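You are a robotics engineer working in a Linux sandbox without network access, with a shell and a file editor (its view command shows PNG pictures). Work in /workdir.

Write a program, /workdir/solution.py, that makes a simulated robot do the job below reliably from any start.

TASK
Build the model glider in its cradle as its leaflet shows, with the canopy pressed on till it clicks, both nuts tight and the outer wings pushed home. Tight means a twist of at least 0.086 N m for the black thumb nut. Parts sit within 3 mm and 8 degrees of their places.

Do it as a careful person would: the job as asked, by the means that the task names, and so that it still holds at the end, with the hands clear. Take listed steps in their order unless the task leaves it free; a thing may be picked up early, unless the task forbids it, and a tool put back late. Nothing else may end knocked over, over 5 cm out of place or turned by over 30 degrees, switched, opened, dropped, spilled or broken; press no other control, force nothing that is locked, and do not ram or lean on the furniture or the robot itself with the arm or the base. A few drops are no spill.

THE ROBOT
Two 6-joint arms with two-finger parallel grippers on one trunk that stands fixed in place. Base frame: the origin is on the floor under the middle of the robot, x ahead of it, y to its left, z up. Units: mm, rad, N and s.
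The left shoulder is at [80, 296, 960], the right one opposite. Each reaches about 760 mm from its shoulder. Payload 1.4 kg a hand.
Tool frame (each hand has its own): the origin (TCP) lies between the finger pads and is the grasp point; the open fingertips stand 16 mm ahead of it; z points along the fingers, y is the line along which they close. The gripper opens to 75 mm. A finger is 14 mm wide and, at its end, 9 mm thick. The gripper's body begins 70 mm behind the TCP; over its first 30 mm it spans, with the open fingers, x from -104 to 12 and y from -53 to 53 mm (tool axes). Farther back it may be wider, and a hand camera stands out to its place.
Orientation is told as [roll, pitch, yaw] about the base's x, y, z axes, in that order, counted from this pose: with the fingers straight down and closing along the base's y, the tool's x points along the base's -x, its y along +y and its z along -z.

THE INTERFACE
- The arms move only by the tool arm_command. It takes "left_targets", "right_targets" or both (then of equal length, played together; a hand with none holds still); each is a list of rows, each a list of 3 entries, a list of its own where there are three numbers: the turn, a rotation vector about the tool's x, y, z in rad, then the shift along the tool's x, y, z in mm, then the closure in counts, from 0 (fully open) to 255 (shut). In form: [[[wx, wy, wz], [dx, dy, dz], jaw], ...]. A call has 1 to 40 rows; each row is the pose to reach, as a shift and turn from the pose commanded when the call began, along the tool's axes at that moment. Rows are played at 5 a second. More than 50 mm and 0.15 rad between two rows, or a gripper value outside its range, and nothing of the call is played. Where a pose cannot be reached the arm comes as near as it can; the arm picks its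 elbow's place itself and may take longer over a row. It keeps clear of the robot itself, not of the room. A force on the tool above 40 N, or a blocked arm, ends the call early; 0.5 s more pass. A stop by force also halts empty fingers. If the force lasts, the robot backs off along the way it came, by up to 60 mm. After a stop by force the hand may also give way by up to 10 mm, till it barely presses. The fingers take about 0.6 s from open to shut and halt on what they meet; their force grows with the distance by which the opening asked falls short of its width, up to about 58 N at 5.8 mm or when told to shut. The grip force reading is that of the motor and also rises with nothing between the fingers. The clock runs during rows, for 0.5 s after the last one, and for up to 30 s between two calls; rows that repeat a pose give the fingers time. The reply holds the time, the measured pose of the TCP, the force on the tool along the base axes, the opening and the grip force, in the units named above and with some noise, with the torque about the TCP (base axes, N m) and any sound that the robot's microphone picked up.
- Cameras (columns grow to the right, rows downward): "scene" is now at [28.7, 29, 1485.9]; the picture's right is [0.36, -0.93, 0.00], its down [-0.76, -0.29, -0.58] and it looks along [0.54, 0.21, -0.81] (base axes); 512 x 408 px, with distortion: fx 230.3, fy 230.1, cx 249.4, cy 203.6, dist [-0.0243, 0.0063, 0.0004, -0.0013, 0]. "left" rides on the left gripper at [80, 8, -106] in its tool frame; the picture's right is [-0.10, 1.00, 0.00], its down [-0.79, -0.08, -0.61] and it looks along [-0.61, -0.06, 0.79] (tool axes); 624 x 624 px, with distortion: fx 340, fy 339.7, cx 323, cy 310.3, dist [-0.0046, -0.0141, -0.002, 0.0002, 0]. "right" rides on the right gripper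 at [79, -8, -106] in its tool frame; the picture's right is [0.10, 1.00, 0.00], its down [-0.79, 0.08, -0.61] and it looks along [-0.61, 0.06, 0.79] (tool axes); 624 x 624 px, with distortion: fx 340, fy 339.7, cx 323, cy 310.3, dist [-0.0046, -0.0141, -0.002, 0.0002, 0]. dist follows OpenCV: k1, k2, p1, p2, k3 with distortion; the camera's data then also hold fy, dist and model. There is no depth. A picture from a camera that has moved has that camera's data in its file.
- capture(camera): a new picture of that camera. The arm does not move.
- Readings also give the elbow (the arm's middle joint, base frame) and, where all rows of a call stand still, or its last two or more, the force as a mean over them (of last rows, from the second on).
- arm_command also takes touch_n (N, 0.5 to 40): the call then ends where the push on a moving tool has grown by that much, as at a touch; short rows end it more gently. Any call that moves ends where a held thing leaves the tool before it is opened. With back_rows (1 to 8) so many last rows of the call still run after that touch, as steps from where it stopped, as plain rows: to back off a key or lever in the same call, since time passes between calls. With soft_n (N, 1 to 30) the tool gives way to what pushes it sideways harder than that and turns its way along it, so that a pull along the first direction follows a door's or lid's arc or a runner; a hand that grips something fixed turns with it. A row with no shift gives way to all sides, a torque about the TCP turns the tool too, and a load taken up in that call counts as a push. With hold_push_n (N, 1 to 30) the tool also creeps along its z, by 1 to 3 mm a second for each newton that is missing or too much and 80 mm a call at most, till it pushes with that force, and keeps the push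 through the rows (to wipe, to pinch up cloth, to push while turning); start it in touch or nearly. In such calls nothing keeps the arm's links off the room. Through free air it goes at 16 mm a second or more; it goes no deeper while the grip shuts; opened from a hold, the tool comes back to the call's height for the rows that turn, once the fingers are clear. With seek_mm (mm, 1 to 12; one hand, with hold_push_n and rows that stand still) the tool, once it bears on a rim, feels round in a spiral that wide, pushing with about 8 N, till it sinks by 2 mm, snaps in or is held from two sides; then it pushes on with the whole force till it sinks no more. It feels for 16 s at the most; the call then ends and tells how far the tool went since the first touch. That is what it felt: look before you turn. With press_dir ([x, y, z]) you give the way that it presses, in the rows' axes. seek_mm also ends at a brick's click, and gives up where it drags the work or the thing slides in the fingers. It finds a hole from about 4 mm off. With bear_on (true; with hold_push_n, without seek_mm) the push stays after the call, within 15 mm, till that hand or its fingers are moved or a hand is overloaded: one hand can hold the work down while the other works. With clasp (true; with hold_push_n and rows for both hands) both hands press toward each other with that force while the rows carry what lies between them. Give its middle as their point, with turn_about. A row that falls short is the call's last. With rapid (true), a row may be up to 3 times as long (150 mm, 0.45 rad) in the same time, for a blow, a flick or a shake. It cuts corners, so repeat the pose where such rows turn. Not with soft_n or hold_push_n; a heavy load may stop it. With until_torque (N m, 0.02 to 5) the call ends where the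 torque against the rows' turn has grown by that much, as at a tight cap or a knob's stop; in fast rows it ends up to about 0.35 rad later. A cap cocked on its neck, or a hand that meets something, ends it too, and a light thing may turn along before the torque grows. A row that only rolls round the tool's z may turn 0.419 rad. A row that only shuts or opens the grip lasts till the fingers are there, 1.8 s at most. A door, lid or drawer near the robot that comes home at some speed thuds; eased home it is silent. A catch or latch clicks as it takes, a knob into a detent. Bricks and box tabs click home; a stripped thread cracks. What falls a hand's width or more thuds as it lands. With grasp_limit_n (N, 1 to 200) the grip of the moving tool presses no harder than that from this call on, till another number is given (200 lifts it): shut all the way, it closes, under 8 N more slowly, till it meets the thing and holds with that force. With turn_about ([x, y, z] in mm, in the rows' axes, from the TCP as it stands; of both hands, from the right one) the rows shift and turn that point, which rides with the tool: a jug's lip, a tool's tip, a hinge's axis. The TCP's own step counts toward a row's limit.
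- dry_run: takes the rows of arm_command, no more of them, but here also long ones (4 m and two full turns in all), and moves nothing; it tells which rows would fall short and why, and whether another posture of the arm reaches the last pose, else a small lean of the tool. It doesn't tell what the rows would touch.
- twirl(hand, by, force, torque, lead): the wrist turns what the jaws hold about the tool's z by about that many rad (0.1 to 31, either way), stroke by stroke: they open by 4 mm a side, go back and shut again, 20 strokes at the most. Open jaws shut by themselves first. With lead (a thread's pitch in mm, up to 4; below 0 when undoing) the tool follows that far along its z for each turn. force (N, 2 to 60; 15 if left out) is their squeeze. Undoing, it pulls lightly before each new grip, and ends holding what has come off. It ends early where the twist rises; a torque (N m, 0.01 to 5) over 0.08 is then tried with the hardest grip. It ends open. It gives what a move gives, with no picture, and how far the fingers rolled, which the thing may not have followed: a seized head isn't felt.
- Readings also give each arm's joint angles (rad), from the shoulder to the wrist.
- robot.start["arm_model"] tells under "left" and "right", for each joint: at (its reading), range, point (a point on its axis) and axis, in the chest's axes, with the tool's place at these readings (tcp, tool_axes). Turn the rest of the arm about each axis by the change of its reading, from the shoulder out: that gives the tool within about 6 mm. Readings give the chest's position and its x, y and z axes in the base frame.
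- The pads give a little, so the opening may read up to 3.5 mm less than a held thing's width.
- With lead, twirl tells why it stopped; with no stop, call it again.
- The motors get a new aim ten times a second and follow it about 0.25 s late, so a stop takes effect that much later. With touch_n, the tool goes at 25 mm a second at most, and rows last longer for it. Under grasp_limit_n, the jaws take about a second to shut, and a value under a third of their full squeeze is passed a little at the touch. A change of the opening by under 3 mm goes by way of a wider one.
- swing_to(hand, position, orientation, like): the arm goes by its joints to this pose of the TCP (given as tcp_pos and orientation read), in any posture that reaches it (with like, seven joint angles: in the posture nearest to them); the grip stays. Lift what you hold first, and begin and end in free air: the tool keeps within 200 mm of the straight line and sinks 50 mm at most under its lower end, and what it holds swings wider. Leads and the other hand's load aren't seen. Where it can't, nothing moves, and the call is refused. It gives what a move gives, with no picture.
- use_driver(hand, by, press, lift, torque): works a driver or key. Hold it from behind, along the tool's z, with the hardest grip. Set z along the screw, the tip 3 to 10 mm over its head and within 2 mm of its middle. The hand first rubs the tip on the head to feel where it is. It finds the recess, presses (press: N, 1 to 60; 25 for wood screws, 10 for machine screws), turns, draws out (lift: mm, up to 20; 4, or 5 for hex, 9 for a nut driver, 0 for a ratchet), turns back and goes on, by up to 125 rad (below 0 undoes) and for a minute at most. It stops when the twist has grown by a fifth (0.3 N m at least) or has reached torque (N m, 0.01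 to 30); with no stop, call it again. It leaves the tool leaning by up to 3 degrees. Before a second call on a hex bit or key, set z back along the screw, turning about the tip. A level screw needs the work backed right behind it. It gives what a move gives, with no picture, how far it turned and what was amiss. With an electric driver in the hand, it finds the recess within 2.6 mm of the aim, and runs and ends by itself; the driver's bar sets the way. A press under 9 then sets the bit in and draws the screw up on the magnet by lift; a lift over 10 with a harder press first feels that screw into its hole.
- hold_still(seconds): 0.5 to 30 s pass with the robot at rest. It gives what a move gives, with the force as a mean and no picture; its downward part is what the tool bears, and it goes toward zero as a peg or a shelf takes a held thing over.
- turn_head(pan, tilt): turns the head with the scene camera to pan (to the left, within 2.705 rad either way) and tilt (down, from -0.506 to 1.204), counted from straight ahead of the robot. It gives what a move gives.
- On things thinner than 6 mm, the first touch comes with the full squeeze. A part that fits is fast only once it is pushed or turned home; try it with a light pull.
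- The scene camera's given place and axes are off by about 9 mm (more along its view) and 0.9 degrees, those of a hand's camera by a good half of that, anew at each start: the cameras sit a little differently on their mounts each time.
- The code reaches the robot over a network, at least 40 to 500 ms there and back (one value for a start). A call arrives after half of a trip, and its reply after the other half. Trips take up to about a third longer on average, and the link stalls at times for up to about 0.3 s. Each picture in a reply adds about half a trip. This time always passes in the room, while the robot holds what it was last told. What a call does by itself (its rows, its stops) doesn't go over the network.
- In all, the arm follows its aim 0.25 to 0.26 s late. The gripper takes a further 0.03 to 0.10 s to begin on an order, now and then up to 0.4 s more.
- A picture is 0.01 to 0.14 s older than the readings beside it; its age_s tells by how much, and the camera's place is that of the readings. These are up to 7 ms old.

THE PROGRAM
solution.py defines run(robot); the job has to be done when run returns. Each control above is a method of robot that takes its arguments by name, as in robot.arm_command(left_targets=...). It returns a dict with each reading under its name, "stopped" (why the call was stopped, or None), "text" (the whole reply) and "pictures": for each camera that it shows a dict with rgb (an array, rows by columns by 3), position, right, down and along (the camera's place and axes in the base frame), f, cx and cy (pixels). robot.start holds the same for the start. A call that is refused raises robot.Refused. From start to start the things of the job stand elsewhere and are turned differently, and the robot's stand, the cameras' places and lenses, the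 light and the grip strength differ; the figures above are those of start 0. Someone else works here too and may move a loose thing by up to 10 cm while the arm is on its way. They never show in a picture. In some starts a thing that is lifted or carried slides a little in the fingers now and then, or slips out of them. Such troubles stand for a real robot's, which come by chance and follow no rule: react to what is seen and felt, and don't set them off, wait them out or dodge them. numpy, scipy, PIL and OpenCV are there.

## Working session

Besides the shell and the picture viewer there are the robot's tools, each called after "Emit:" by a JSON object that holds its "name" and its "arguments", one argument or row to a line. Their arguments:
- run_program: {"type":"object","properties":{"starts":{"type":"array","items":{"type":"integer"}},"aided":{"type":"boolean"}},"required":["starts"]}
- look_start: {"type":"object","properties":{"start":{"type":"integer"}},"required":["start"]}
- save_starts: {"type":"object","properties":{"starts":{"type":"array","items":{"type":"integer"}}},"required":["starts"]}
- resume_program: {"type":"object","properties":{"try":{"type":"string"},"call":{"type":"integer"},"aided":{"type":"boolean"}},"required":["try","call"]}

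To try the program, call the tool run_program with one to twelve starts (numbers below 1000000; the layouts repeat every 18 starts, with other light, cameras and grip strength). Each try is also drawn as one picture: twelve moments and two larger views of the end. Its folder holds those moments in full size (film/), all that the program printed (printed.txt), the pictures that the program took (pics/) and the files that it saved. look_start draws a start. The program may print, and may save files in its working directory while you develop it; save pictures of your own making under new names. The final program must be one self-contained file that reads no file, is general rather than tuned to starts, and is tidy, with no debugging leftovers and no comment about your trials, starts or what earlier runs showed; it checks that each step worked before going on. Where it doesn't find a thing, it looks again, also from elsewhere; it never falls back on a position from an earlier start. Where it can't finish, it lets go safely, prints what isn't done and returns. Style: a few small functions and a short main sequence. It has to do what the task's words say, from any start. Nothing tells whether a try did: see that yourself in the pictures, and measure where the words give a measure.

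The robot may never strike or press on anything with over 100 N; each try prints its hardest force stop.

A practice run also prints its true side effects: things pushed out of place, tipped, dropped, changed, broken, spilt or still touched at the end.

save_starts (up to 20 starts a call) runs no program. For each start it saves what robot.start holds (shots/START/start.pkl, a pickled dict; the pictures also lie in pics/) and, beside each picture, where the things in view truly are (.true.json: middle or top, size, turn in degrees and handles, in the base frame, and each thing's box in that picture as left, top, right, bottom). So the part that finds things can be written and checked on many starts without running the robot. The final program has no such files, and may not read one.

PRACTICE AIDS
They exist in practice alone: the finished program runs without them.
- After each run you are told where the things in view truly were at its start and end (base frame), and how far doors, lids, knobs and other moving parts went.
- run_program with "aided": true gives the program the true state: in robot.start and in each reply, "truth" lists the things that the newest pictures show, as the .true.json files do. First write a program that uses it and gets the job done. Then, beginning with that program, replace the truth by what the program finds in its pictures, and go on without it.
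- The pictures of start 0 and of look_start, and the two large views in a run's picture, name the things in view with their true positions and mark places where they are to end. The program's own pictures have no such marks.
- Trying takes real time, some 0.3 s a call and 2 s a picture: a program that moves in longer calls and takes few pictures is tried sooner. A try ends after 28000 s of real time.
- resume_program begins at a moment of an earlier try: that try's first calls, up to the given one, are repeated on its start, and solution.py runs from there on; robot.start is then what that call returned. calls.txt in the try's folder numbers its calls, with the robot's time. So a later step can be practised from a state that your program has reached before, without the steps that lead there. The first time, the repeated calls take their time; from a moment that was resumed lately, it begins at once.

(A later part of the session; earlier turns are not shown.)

```bash
cd /workdir; cat src/55_plan.py src/70_main.py
```

```text
# ---------------------------------------------------------------- choosing arm and grip

Plan = namedtuple('Plan', 'cost arm grip goal')
ROOM = 8  # by this much the jaws stand wider than what they are to take
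AWKWARD = 5.6  # a plan that costs more is worth a detour


def strain(arm, tools, way):
    """For poses of the tool, a cost for how near the joints come to their limits."""
    least = np.min([leeway(arm.solve_roughly(pose(shift) @ tools)) for shift in way], axis=0)
    return np.where(least > 0.04, 0.1 / np.maximum(least, 0.04), np.inf)


def crowding(arm, tool, width, way, obstacles, weights=1):
    """A cost for how near the hand comes to the table and the obstacles on its way."""
    nearest = 10
    for shift in way:
        nearest = np.minimum(nearest, gaps(hand_at(arm, pose(shift) @ tool, width + ROOM), obstacles, 10))
        if nearest.min() < 0.8:
            return np.inf
    return (weights * (10 - nearest) ** 2).sum() / 100


def hindrance(arm, part, grip, where, way, obstacles):
    """The crowding of the hand that has the part there. What the part does not rest on is known less well, and counts for more."""
    near = [thing for thing in obstacles if thing.shape.gap(apply(inv(thing.pose), (where @ grip.tool)[None, :3, 3]), 220) < 220]
    weights = np.array([1, 1, *(1 if way is not LIFT or (part.holder and 'holder' in thing.name) else 4 for thing in near)])
    return crowding(arm, where @ grip.tool, grip.width, way, [Thing(part.name, part.shape, where), *near], weights)


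def best_plan(arms, part, start, ends, entry, obstacles):
    """The best arm and grip with which the part can be taken at the start and brought to one of the ends, or None."""
    def room(arm, grip, where, way):
        key = tuple((where @ grip.tool).round(1).flat)
        if key not in known:
            known[key] = hindrance(arm, part, grip, where, way, obstacles)
        return known[key]

    tools = np.array([grip.tool for grip in part.grips])
    costs = np.array([strain(arm, start @ tools, LIFT) + strain(arm, ends[:, None] @ tools, entry) for arm in arms])
    costs += np.add.outer([(end[2, 3] > ends[0, 2, 3] + 3) * (1.5 + abs(heading(end))) for end in ends], [grip.cost for grip in part.grips])
    known, best = {}, Plan(np.inf, None, None, None)
    for a, e, g in zip(*np.unravel_index(np.argsort(costs, axis=None), costs.shape)):
        arm, grip, cost = arms[a], part.grips[g], costs[a, e, g]
        if cost >= best.cost or (best.arm and len(known) > 100):
            break
        cost += room(arm, grip, start, LIFT)
        cost += cost < best.cost and is_hidden(apply(start, part.shape.middle), raised(start @ grip.tool @ arm.mount, 30), obstacles)
        if cost < best.cost and cost + room(arm, grip, ends[e], entry) < best.cost:
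            best = Plan(cost + room(arm, grip, ends[e], entry), arm, grip, ends[e])
    return best if best.arm else None


def when_due(bench, part):
    """The obstacles as they will stand when it is the part's turn."""
    parts, fin = list(bench.parts.values()), bench.parts['fin']
    earlier = [other for other in parts[:parts.index(part)] if other.parent is None]
    spare = [Thing('fin', fin.shape, fin.holder.pose @ pose(SPARE_SLOT))] if parts.index(part) < parts.index(fin) else []
    return bench.obstacles(part, *earlier) + spare + [Thing(other.name, other.shape, other.goal) for other in earlier]


def free_spots(bench, part):
    """A few roomy spots on the table."""
    others, spots, chosen = bench.obstacles(part) + when_due(bench, part), [], []
    for x, y in product(range(-60, 141, 20), range(-260, 381, 20)):
        spot = apply(bench.cradle.pose, (x, y, 0))
        room = min(other.shape.distance(apply(inv(other.pose), [spot + (0, 0, 10)]))[0] for other in others)
        if abs(y) > 100 and room > part.shape.radius + 12:
            spots.append((abs(spot[0] - 400) + abs(spot[1] - 200) / 2 - 3 * min(room, 80), spot))
    for _, spot in sorted(spots, key=lambda item: item[0]):
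        if len(chosen) < 3 and all(norm(spot - other) > 70 for other in chosen):
            chosen.append(spot)
    return chosen


def stopovers(bench, part):
    """Poses to which the part can be moved, to be taken anew."""
    if part.name == 'fin':
        nudged = [pose((x, y, 0)) @ bench.stand_place for x, y in ((0, 22), (-24, 24), (-34, 0), (0, 35), (24, 24), (0, -22))]
        return [part.holder.pose @ pose(SPARE_SLOT)] + [
            where for where in nudged if gaps([(part.holder.shape, where)], bench.obstacles(part, part.holder), 5)[1:].min() > 2]
    if part.name == 'tailplane' and part.on_holder:
        shifts = product(np.radians((-22, 22, -35, 35, -46, 46, -55, 55)), ((0, 0, 0), (-10, 0, 0), (10, 0, 0)))
        others = bench.obstacles(part, part.holder, bench.parts['wing centre'].holder)
        places = [part.holder.pose @ pose(turn=rz(yaw)) @ pose(shift) for yaw, shift in shifts]
        return [where for where in places if gaps([(part.shape, where)], others, 5)[1:].min() > 4]
    spots = [] if part.name == 'fuselage' else free_spots(bench, part)
    return [pose(spot, rz(yaw)) @ pose(part.shape.middle * (-1, -1, 0)) for spot, yaw in product(spots, np.radians([0, 45, -45, 90, -90]))]


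def plan_stopover(bench, part):
    """If the part cannot go to its seat well from where it is: a plan that takes it to a better place."""
    later, dragged = when_due(bench, part), part.name == 'tailplane' and part.on_holder
    overhung = not part.holder and gaps([(part.shape, raised(part.lying, height)) for height in (25, 50)], later, 5)[1:].min() < 5
    direct = not overhung and best_plan(bench.arms, part, part.lying, part.goal @ part.seatings, part.entry, later)
    if direct and direct.cost < (2.2 if part.name == 'fin' else AWKWARD if part.on_holder else 4.5):
        return None
    best, least = None, direct.cost - 0.5 if direct else np.inf
    for tried, stopover in enumerate(stopovers(bench, part)):
        first = Plan(0, None, None, stopover) if dragged else best_plan(bench.arms, part, part.lying, stopover @ part.turns, LIFT, bench.obstacles(part))
        second = first and first.cost < least and best_plan(bench.arms, part, stopover, part.goal @ part.seatings, part.entry, later)
        if second and max(first.cost, second.cost) < least:
            best, least = first, max(first.cost, second.cost)
        if least < (4.8 if dragged else 2.7 + 0.2 * tried):
            break
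    return best


def plan_wrench(bench, plate, goal):
    """A plan to straddle the tailplane slantwise with the open fingers, and so to turn it on its rails as far toward the goal as may be."""
    step, obstacles, plans = to_step(inv(plate.lying) @ goal), bench.obstacles(plate), []
    skews = np.sign(step[5]) * np.r_[0.58, 0.7, np.linspace(0.82, 0.82 + abs(step[5]), 9)]
    for arm, yaw, tilt in product(bench.arms, ALONG, np.radians(range(0, 56, 5))):
        tools = [fingertips_at(0, 0, 1.5, yaw + skew, tilt) for skew in skews]
        costs = strain(arm, plate.lying @ tools, LIFT)
        costs += [cost < np.inf and crowding(arm, plate.lying @ tool, 75 - ROOM, LIFT[:2], obstacles) for tool, cost in zip(tools, costs)]
        for share, cost in zip(np.arange(1, 9) / 8, np.maximum.accumulate(costs)[3:]):
            plans.append(Plan(cost + tilt ** 2 - 5 * share, arm, Grip(tools[0], 75 - ROOM, 0), plate.lying @ from_step(share * step)))
    plan = min(plans, key=lambda plan: plan.cost)
    if plan.cost == np.inf:
        raise Trouble(f'neither arm can turn the {plate.name}')
    return plan


def plan_twist(bench, plate):
    """A plan to press on the tailplane with a fingertip on either side of its stud, and to twist it as far home as may be."""
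    pressed, askew = copy(plate), heading(plate.place)
    pressed.grips = [Grip(TAIL_HOLE @ fingertips_at(0, 0, 7.5, yaw, tilt), 30 - ROOM, (tilt - 0.3) ** 2 + 3 * yaw ** 2)
                     for yaw, tilt in product(np.radians(range(-40, 41, 10)), np.radians(range(10, 61, 5)))]
    for end in (-0.15 * np.sign(askew), 0.3 * askew, 0.65 * askew):
        plan = best_plan(bench.arms, pressed, plate.goal @ swivel(askew), (plate.goal @ swivel(end))[None], LIFT, bench.obstacles(plate))
        if plan and (plan.cost < 4.6 or end * askew > 0.5 * askew ** 2):
            return plan._replace(goal=end)
    raise Trouble(f'neither arm can twist the {plate.name}')


def plan_strokes(bench, nut):
    """The arm, and poses of the tool in the seated nut's frame, for the longest clockwise stroke that is within reach and clear."""
    obstacles, runs = bench.obstacles(nut), []
    turns = np.array([pose(turn=rz(angle)) for angle in np.arange(2.6, -2.6, -0.1)])
    for arm, grip in product(bench.arms, nut.grips):
        if abs(heading(grip.tool[:3, :3] @ DOWN)) < 0.01 and grip.tool[2, 0] < 0.01:
            tools = raised(nut.goal, -THREAD) @ turns @ grip.tool
            costs = np.where(arm.solve_roughly(tools)[:, 2] > 0.72, strain(arm, tools, LIFT[:2]), np.inf)
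            costs = [cost + crowding(arm, tool, grip.width, LIFT[:1], obstacles) if cost < 2 else np.inf for tool, cost in zip(tools, costs)]
            for first, count in product(range(len(turns)), range(6, 25)):
                if first + count <= len(turns):
                    runs.append((grip.cost + max(costs[first:first + count]) + 60 / count, arm, turns[first:first + count] @ grip.tool))
    cost, arm, stroke = min(runs, key=lambda run: run[0])
    if cost == np.inf:
        raise Trouble(f'the {nut.name} cannot be turned')
    return arm, stroke
# ---------------------------------------------------------------- the job

def shift_to_reach(bench, part):
    """Moves the part elsewhere, if it cannot go to its seat well from where it lies."""
    plan = plan_stopover(bench, part)
    if plan: say('STOPOVER', part.name, plan.arm and plan.arm.name, '%.1f' % plan.cost, fmt(to_step(inv(part.pose) @ plan.goal if not plan.arm else plan.goal), 1), loud=True)  #dev
    if plan and not plan.arm:
        part.origin = part.lying
        for _ in range(4):
            if heading(inv(part.lying) @ plan.goal) * np.sign(heading(inv(part.origin) @ plan.goal)) > 0.08:
                wrench(bench, part, plan.goal)
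    elif plan and part.name == 'fin' and separation(plan.goal, part.pose) < 60:
        nudge(bench, part, plan.arm, plan.grip, plan.goal)
    elif plan:
        take(bench, part, plan.arm, plan.grip)
        set_down(bench, plan.arm, plan.goal)


def put_on(bench, part):
    """Takes the part and puts it on the glider."""
    def plan_way():
        return best_plan(bench.arms, part, part.lying, part.goal @ part.seatings, part.entry, bench.obstacles(part))

    plan = plan_way()
    if not plan or plan.cost > AWKWARD:
        shift_to_reach(bench, part)
        plan = plan_way()
    if not plan:
        raise Trouble(f'neither arm can bring the {part.name} to its seat')
    arm, seating = plan.arm, inv(part.goal) @ plan.goal
    say('PLAN', part.name, plan.arm.name, '%.1f' % plan.cost, fmt(to_step(plan.grip.tool @ pose(turn=DOWN)) * (1, 1, 1, 57, 57, 57), 0), 'askew %.2f' % heading(seating) if seating[2, 3] > 1 else '', loud=True)  #dev
    take(bench, part, arm, plan.grip)
    arm.clicked = False
    put_in(bench, arm, Socket(part.body, part.seat @ seating, part.depth - seating[2, 3], part.way, part.push))
    if part.name == 'canopy' and not arm.clicked:
        part.push += 4
        raise Trouble('the canopy has not clicked')
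    let_go(arm, part.body)
    part.place = part.seat @ seating


def assemble(bench, part):
    """Mounts the part, and checks that it sits."""
    if part.parent is None:
        put_on(bench, part)
    if 'nut' in part.name:
        tighten(bench, part)
    for _ in range(3):
        if part.name == 'tailplane' and part.parent and separation(part.place, part.seat, 30) > 3.2:
            twist_home(bench, part)
    check_seat(bench, part)


def free_hands(bench):
    """Puts back what a hand still holds, and takes the hands off the work."""
    for arm in bench.arms:
        if arm.width < 1.5:
            arm.lose_load()
        if arm.load:
            lift(arm)
            set_down(bench, arm, arm.load.origin)
        elif arm.jaw:
            let_go(arm, None)


def persist(step, bench, part):
    """Does a step. After a trouble, frees the hands, looks for the part if need be, and tries anew."""
    for _ in range(10):
        try:
            free_hands(bench)
            if part.place is None:
                bench.survey([part])
            return step(bench, part)
        except Trouble as trouble:
            say('TROUBLE', part.name, trouble, loud=True)  #dev
            last = trouble
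            if 'could not be found' in str(trouble):
                break
    raise last


def get_ready(bench):
    """Finds the cradle and the parts, and moves those parts that would be hard to get at later."""
    bench.find_cradle()
    for arm in bench.arms:
        arm.renew_aim()
    for arm in bench.arms:
        bench.calibrate(arm)
    bench.survey(list(bench.parts.values()))
    bench.stand_place = bench.parts['fin'].holder.pose
    snapshot(bench, 'surveyed')  #dev
    for name in ('battery', 'weight', 'canopy', 'wing nut', 'tail nut', 'pod', 'fin', 'tailplane'):
        persist(shift_to_reach, bench, bench.parts[name])


def withdraw(bench):
    for _ in range(3):
        with suppress(Trouble):
            free_hands(bench)
            for arm in bench.arms:
                bench.travel_alone(arm, bench.parking(arm))
            return


def run(robot):
    bench = Bench(robot)
    to_do = list(bench.parts.values())
    try:
        get_ready(bench)
        while to_do:
            persist(assemble, bench, to_do[0])
            snapshot(bench, to_do[0].name)  #dev
            to_do.pop(0)
    except Trouble as trouble:
        print(f'Stopped, as {trouble}. Not done:', ', '.join(part.name for part in to_do))
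        say('STOPPED', trouble, loud=True)  #dev
    withdraw(bench)
```

```bash
cd /workdir; cat src/60_skills.py
```

```text
# ---------------------------------------------------------------- checking by sight

def refit(bench, thing, picture, sigma, least, pivot=None):
    """Fits the thing to the picture, if that bears out at least this share of its outline. Returns the share, or else 0."""
    before = thing.pose
    support = fit([picture], thing, sigma, bench.things, pivot) * getattr(thing, 'dullness', 1)
    show(bench, thing, [picture], before, support)  #dev
    if support < least:
        thing.put(before, thing.parent)
    return support * (support >= least)


def fit_loose(bench, part, picture, shift, turn):
    """Notes just where a loose part lies, if the picture shows it about where it was."""
    holders = [part.holder] if part.on_holder else []
    for holder in holders:
        holder.put(holder.pose, part)
    part.place, slant = part.lying, 0.3 if part.rest is part.upright else 2
    pivot = pose(part.middle, rz(heading(part.pose @ inv(part.rest))))
    found = refit(bench, part, picture, spread((shift, shift, 1.5), (slant, slant, turn)), 0.45, pivot)
    for holder in holders:
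        holder.put(holder.pose, None)
    return found


def check_loose(bench, arm, part, shift, turn):
    """Notes just where a loose part lies, as this arm sees it. False if the arm had to go elsewhere to see it."""
    here = arm.joints
    for elsewhere in bench.look_around(arm, part.middle, bench.obstacles(part), 2):
        if fit_loose(bench, part, arm.picture, *((4, 4) if elsewhere else (shift, turn))):
            if elsewhere:
                bench.travel(arm, here)
            return not elsewhere
        if bench.spot(arm.picture, part, SURE):
            raise Trouble(f'the {part.name} lies elsewhere')
    part.forget()
    raise Trouble(f'the {part.name} is not where it was')


def chain(body):
    """The body and all that it sits on, from the bottom up."""
    return chain(body.parent) + [body] if body else []


def check_body(bench, body, picture, near):
    """Notes just where the body stands, and what it sits on, as this arm sees them around a point. False if it does not show."""
    base, *parts = chain(body)
    for thing in (base, *parts):
        thing.place = thing.anchor
    seen = refit(bench, base, picture, spread(1.8, 0.3), 0.3, pose(near))
    if seen < 0.55:
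        seen = refit(bench, base, picture, spread((5, 5, 3), (0.3, 0.3, 2)), max(seen + 0.15, 0.45), pose(near)) or seen
    for part in parts:
        roll = 2.5 if part is not body and body.name == 'wing centre' else 0.6
        seen = refit(bench, part, picture, spread((0.5, 0.5, 0.3), (roll, 0.15, 50 / part.shape.radius)), 0.35, part.pose)
    return seen > 0


def check_held(bench, arm, picture):
    """Notes just how the part sits in the fingers, where it may have slid, mostly downward. False if the picture should show it there and does not."""
    part, closing = arm.load, arm.pose[:3, 1]
    level = unit(np.cross(closing, UP))
    pivot = pose(apply(arm.pose, (0, 0, 10)), np.c_[level, closing, np.cross(level, closing)])
    part.place = part.anchor
    support, likely = refit(bench, part, picture, spread((1.1, 0.5, 1.1), (1.2, 1.5, 1)), 0.45, pivot), part.place
    part.place, along = part.anchor, 2 + part.shape.radius / 30
    if support < 0.8 and refit(bench, part, picture, spread((along, 0.7, 4), (part.roll, 8, 2)), max(support + 0.1, 0.55), pivot):
        part.anchor, support = part.place, 1
    else:
        part.place = likely
    hidden = picture.shows(apply(part.pose, part.shape.skin), bench.obstacles(part)).mean() < 0.15
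    picture.cover([part])
    return support > 0 or hidden


def check_seat(bench, part):
    """Looks, if need be from several sides, whether the part sits at its seat. If not, notes where it is."""
    arm, before = min(bench.arms, key=lambda arm: norm(arm.pose[:3, 3] - part.middle)), part.place
    seat = min(raised(part.seat, -THREAD * ('nut' in part.name)) @ part.turns, key=lambda seat: separation(seat, before))
    for _ in bench.look_around(arm, part.middle, [], 3):
        part.place = seat
        check_body(bench, part.body, arm.picture, part.middle)
        seen = refit(bench, part, arm.picture, spread(0.6 + 2.5 * abs(part.way), 1.5), 0.45)
        offset = to_step(inv(seat) @ part.place)
        say('SEATED?', part.name, '%.2f' % seen, fmt(offset * (1, 1, 1, 57, 57, 57)), loud=True)  #dev
        if seen and norm(offset[:3]) < 2.2 and norm(offset[3:]) < 0.07:
            part.place = part.anchor = seat @ pose(turn=rz(offset[5]))
            return
    part.place = before
    if not refit(bench, part, arm.picture, spread(5, 6), 0.55):
        part.forget()
    elif not (part.hole is not None and norm((part.place @ part.hole - seat @ part.hole)[:2, 3]) < 3):
        part.put(part.pose, None)
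        part.rest = part.pose
    raise Trouble(f'the {part.name} is not at its seat')


# ---------------------------------------------------------------- taking and placing

DOWNWARD = np.array([0.0, 0, -1])


def lift(arm):
    start = arm.pose
    for height in (8, 30):
        arm.line_to(raised(start, height), 6)
        note('lift', arm, raised(start, height))  #dev


def straddle(bench, part, arm, grip):
    """Brings the open fingers, by sight, round the part where it lies."""
    bench.travel(arm, arm.solve(raised(part.lying @ grip.tool, 50)))
    in_view = check_loose(bench, arm, part, 4, 4)
    if hindrance(arm, part, grip, part.lying, LIFT, bench.obstacles(part)) == np.inf:
        raise Trouble(f'there is no room to take the {part.name} that way')
    part.grips = [other._replace(cost=other.cost + 0.8 * (separation(other.tool, grip.tool) < 12)) for other in part.grips]
    arm.open_to(grip.width + ROOM + 4)
    arm.poise(raised(part.pose @ grip.tool, 18), DOWNWARD, 1.5, 2)
    if in_view and not check_loose(bench, arm, part, 1.5, 1.5):
        arm.poise(raised(part.pose @ grip.tool, 18), DOWNWARD, 1.5, 2)
    arm.open_to(grip.width + ROOM)
    arm.poise(part.pose @ grip.tool, DOWNWARD, 0.7, 4)


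def grasp(bench, part, arm, grip):
    """Shuts the fingers on the part where it lies."""
    straddle(bench, part, arm, grip)
    arm.open_to(0)
    note('shut %.1f' % grip.width, arm, part.pose @ grip.tool)  #dev
    if not -5 < arm.width - grip.width < 2:
        part.forget()
        raise Trouble(f'the fingers missed the {part.name}')
    off_centre = apply(inv(arm.pose), (part.pose @ grip.tool)[:3, 3])[1]
    part.origin = part.lying
    part.put(pose(-off_centre * arm.pose[:3, 1]) @ part.pose, arm)
    arm.load, part.anchor = part, part.place


def take(bench, part, arm, grip):
    grasp(bench, part, arm, grip)
    lift(arm)
    if not check_held(bench, arm, arm.look()):
        raise Trouble(f'the {part.name} does not sit in the fingers as it should')


def outlook(bench, arm, tool, body, near):
    """The joints, for the tool somewhere above that pose, from which the camera sees the most of the body around a point."""
    points = np.vstack([apply(thing.pose, thing.shape.points[thing.shape.colour != '']) for thing in chain(body)])
    weights, picture, views = np.exp(-0.5 * (norm(points - near, axis=1) / 40) ** 2), copy(arm.picture), []
    for shift in product((0, -35, 35, -70, 70), (0, -35, 35, -70, 70), (25, 55, 85)):
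        picture.camera = pose(shift) @ tool @ arm.mount
        views.append((norm(shift) / 300 - np.average(picture.shows(points), weights=weights), shift))
    for _, shift in sorted(views):
        joints = arm.solve(pose(shift) @ tool)
        if leeway(joints) > 0.04 and bench.clearance(arm, joints) > 10:
            say('outlook', shift, '%.2f' % _)  #dev
            return joints
    return arm.solve(raised(tool, 25))


def bring(bench, arm, socket):
    """Brings the held part, by sight, to just before its socket."""
    near = socket.pose[:3, 3]
    bench.travel(arm, outlook(bench, arm, socket.tool(arm, socket.depth + 12), socket.body, near))
    check_held(bench, arm, arm.look())
    if not check_body(bench, socket.body, arm.picture, near):
        raise Trouble(f'the {socket.body.name} does not show in its place')
    bench.travel(arm, arm.solve(raised(socket.tool(arm, socket.depth + 12), 25)))
    arm.line_to(socket.tool(arm, socket.depth + 12))


def let_go(arm, body):
    if arm.load:
        arm.load.put(arm.load.pose, body)
        arm.play([arm.joints])
    arm.load = None
    arm.open_to(arm.width + 3 + ROOM)
    note('open', arm)  #dev
    lift(arm)
    arm.open_to(75)


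def watch(bench, arm, socket, footing):
    """Looks at the held part and at its socket, whose base stands about at this footing. Returns how far the part has yet to go in, and how it is off to the side."""
    base = chain(socket.body)[0]
    base.place = footing
    check_held(bench, arm, arm.look())
    refit(bench, base, arm.picture, spread(0.9, 0.05), 0.5, socket.pose)
    offset = (arm.load.pose - socket.pose)[:3, 3]
    return -offset @ socket.inward, offset - socket.inward * (offset @ socket.inward)


def insert(bench, arm, socket):
    """Feeds the held part into its socket and pushes it home. Where it sticks, it is stirred in ever wider rings,
    the widest along the camera's line of sight. False if it does not go in."""
    sideways = unit(np.cross(socket.inward, socket.pose[:3, 3] - arm.picture.eye))
    axes, footing = np.array([0.85 * sideways, 1.2 * np.cross(sideways, socket.inward)]), chain(socket.body)[0].place
    centre = socket.tool(arm, socket.depth + 7)
    arm.stir(centre, axes)
    trim, least, stalls, drift = pose((centre - arm.pose)[:3, 3]), np.inf, 0, 0
    note('trim', arm, centre)  #dev
    while stalls < 8:
        left, aside = watch(bench, arm, socket, footing)
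        least, stalls = (left, 0) if left < least - 1.2 else (least, stalls + 1)
        home = left < min(2.5, socket.depth / 2)
        inside = home or left < socket.depth - 4
        say('PECK', arm.load.name, fmt(aside), 'st', stalls, 'left %.1f' % left, loud=True)  #dev
        if left < -7 or norm(aside) > (5 if inside else 8):
            break
        if home and (stalls > 1 or not socket.push or arm.clicked):
            return True
        drift = np.clip(drift * (stalls > 0) - 0.7 * aside * (left < socket.depth + 1.5), -5, 5)
        push = np.interp(stalls, (0, 1), (4.5, socket.push)) if home else 4.5 if inside else 3.5 + 0.2 * stalls
        centre = socket.tool(arm, left - push, aside if inside else drift)
        arm.stir(trim @ centre, axes * (1.2 + 0.55 * stalls * (not home)))
        note('stir', arm, centre)  #dev
    arm.line_to(socket.tool(arm, socket.depth + 8, inside * aside), 5)
    lift(arm)
    return False


def put_in(bench, arm, socket):
    """Puts the held part into the socket."""
    for _ in range(3):
        bring(bench, arm, socket)
        if insert(bench, arm, socket):
            return
    raise Trouble(f'the {arm.load.name} does not go in')


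def set_down(bench, arm, where):
    """Sets the held part down, on the table or on its holder."""
    part = arm.load
    if part.name == 'fin':
        slot = min((pose(), pose(SPARE_SLOT)), key=lambda slot: separation(part.holder.pose @ slot, where))
        part.holder.anchor = part.holder.place
        put_in(bench, arm, Socket(part.holder, slot, part.depth, DOWNWARD, 0))
    else:
        bench.travel(arm, arm.solve(raised(where @ inv(part.place), 35)))
        check_held(bench, arm, arm.look())
        arm.poise(raised(where @ inv(part.place), 3), DOWNWARD, 0.8)
        arm.line_to(raised(where @ inv(part.place), -0.7))
    let_go(arm, None)
    if where is not part.origin:
        part.rest = part.upright if part.name == 'fin' or not part.holder else pose((0, 0, TABLE))
    check_loose(bench, arm, part, 2, 2)


def nudge(bench, part, arm, grip, goal):
    """Slides a holder a little way, by the part that stands in it."""
    shift = (goal - part.pose)[:3, 3] * (1, 1, 0)
    grasp(bench, part, arm, grip)
    part.holder.put(part.holder.pose, part)
    for tool in [pose(share * shift) @ arm.pose for share in np.linspace(0, 1, 5)[1:]]:
        arm.line_to(tool)
    part.holder.put(part.holder.pose, None)
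    let_go(arm, None)
    check_loose(bench, arm, part, 2, 3)


def wrench(bench, plate, goal):
    """Turns the tailplane on its rails toward the goal, with one finger at its leading edge and one at its trailing edge."""
    _, arm, grip, end = plan_wrench(bench, plate, goal)
    say('WRENCH', arm.name, '%.1f' % _, fmt(to_step(grip.tool @ pose(turn=DOWN)) * (1, 1, 1, 57, 57, 57), 0), fmt(to_step(inv(plate.pose) @ end), 2), loud=True)  #dev
    straddle(bench, plate, arm, grip)
    start, step = plate.pose, to_step(inv(plate.pose) @ end)
    tools = [pose(turn=rz(angle)) @ grip.tool for angle in np.sign(step[5]) * np.arange(0, 1, 0.04)]
    slack = sum(gaps(hand_at(arm, start @ tool, 75), [plate], 1)[1] > 0 for tool in tools[:15])
    arm.glide([*(start @ tool for tool in tools[1:slack]), *(start @ from_step(share * step) @ tools[slack] for share in np.linspace(0, 1, 20))])
    note('wrenched %d' % slack, arm, end @ tools[slack])  #dev
    arm.glide([end @ tool for tool in tools[slack::-1]])
    lift(arm)
    plate.place = end
    check_loose(bench, arm, plate, 5, 8)
    say('WRENCHED', fmt(to_step(inv(goal) @ plate.pose), 2), loud=True)  #dev


def twist_home(bench, plate):
    """Twists the tailplane about its stud, with the fingertips on top of it, so that it drops onto the pin."""
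    def look():
        check_body(bench, plate.body, arm.look(), plate.middle)
        if not refit(bench, plate, arm.picture, spread((1, 1, 3), (9, 7, 7)), 0.45, plate.pose @ TAIL_HOLE):
            check_seat(bench, plate)
        say('TWIST', fmt(to_step(inv(plate.seat) @ plate.place) * (1, 1, 1, 57, 57, 57), 0), loud=True)  #dev

    _, arm, grip, end = plan_twist(bench, plate)
    say('TWISTPLAN', arm.name, '%.1f' % _, fmt(to_step(grip.tool @ pose(turn=DOWN)) * (1, 1, 1, 57, 57, 57), 0), '%.2f' % end, loud=True)  #dev
    bench.travel(arm, arm.solve(raised(plate.goal @ swivel(heading(plate.place)) @ grip.tool, 45)))
    look()
    start = heading(plate.place)
    arm.open_to(grip.width + ROOM)
    arm.poise(raised(plate.goal @ swivel(start) @ grip.tool, PIN + 4), DOWNWARD, 1.5, 2)
    for angle in [start, *sorted((a for a in np.r_[-1.2:-0.2:0.2, -0.14:0.15:0.07, 0.4:1.3:0.2] if (a - start) * (a - end) < 0), reverse=start > end), end]:
        tool = raised(plate.goal @ swivel(angle) @ grip.tool, -1.5 if abs(angle) < 0.15 else 1)
        arm.stir(tool, np.eye(3)[:2] * (2.2 if abs(angle) < 0.15 else 1), 2 * DOWNWARD)
        note('twist %.2f' % angle, arm, tool)  #dev
    arm.play([arm.joints])
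    lift(arm)
    arm.open_to(75)
    plate.place = plate.seat @ (raised(swivel(end), PIN / 2) if start * end > 0 else pose())
    look()


def swing(arm, arc, end):
    """Turns the open hand round a nut, to that pose of the arc."""
    start, step = np.argmin([separation(tool, arm.pose) for tool in arc]), max(1, len(arc) // 8)
    arm.glide([*(raised(arc[k], 3.5) for k in range(start, end, step if end > start else -step)), raised(arc[end], 1.5), arc[end]], 110)
    for _ in range(2):
        if separation(arm.pose, arc[end], 30) > 2:
            arm.line_to(arc[end])
    if separation(arm.pose, arc[end], 30) > 4.5:
        raise Trouble(f'the {arm.name} hand has caught on something')


def tighten(bench, nut):
    """Turns the nut down its stud, stroke by stroke, until it has thrice withstood a good twist."""
    arm, stroke = plan_strokes(bench, nut)
    tight = raised(nut.seat, -THREAD)
    easiest = leeway(arm.solve_roughly(raised(nut.goal @ stroke, 40))).argmax()
    bench.travel(arm, arm.solve(raised(nut.goal @ stroke[easiest], 35)))
    check_body(bench, nut.body, arm.look(), nut.goal[:3, 3])
    if not refit(bench, nut, arm.picture, spread((0.7, 0.7, 4), 1), 0.35):
        nut.forget()
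        raise Trouble(f'the {nut.name} is not on its stud')
    slack = min(nut.place[2, 3] - tight[2, 3], THREAD)
    say('stroke', arm.name, len(stroke), fmt(to_step(stroke[0])), 'slack %.1f' % slack, loud=True)  #dev
    arm.open_to(28)
    arm.poise(raised(nut.body.pose @ tight @ stroke[easiest], 4), DOWNWARD, 1, 2)
    turns, stops = 0, 0
    while stops < 3:
        arc = raised(nut.body.pose @ tight @ stroke, 0.5 + 0.7 * max(slack - turns, 0))
        swing(arm, arc, 0)
        arm.open_to(0)
        note('shut', arm, arc[0])  #dev
        if turns > 10 or not 14 < arm.width < 19:
            raise Trouble(f'the {nut.name} does not come tight')
        before, path = arm.pose, raised(arc[[*range(1, len(arc)), -1]], -2)
        ran_on = arm.glide(path, 17, until_torque=0.25) if stops else arm.glide(path, until_torque=0.15)
        angle = heading(before @ inv(arm.pose))
        turns, stops = turns + angle / (2 * np.pi), 0 if ran_on else 1 if angle > 0.6 else stops + 1
        note('turned %.2f %d' % (turns, stops), arm, arc[-1])  #dev
        arm.open_to(27)
    say('turned %.2f' % turns, loud=True)  #dev
    swing(arm, raised(arc, 2), easiest)
    let_go(arm, None)
```

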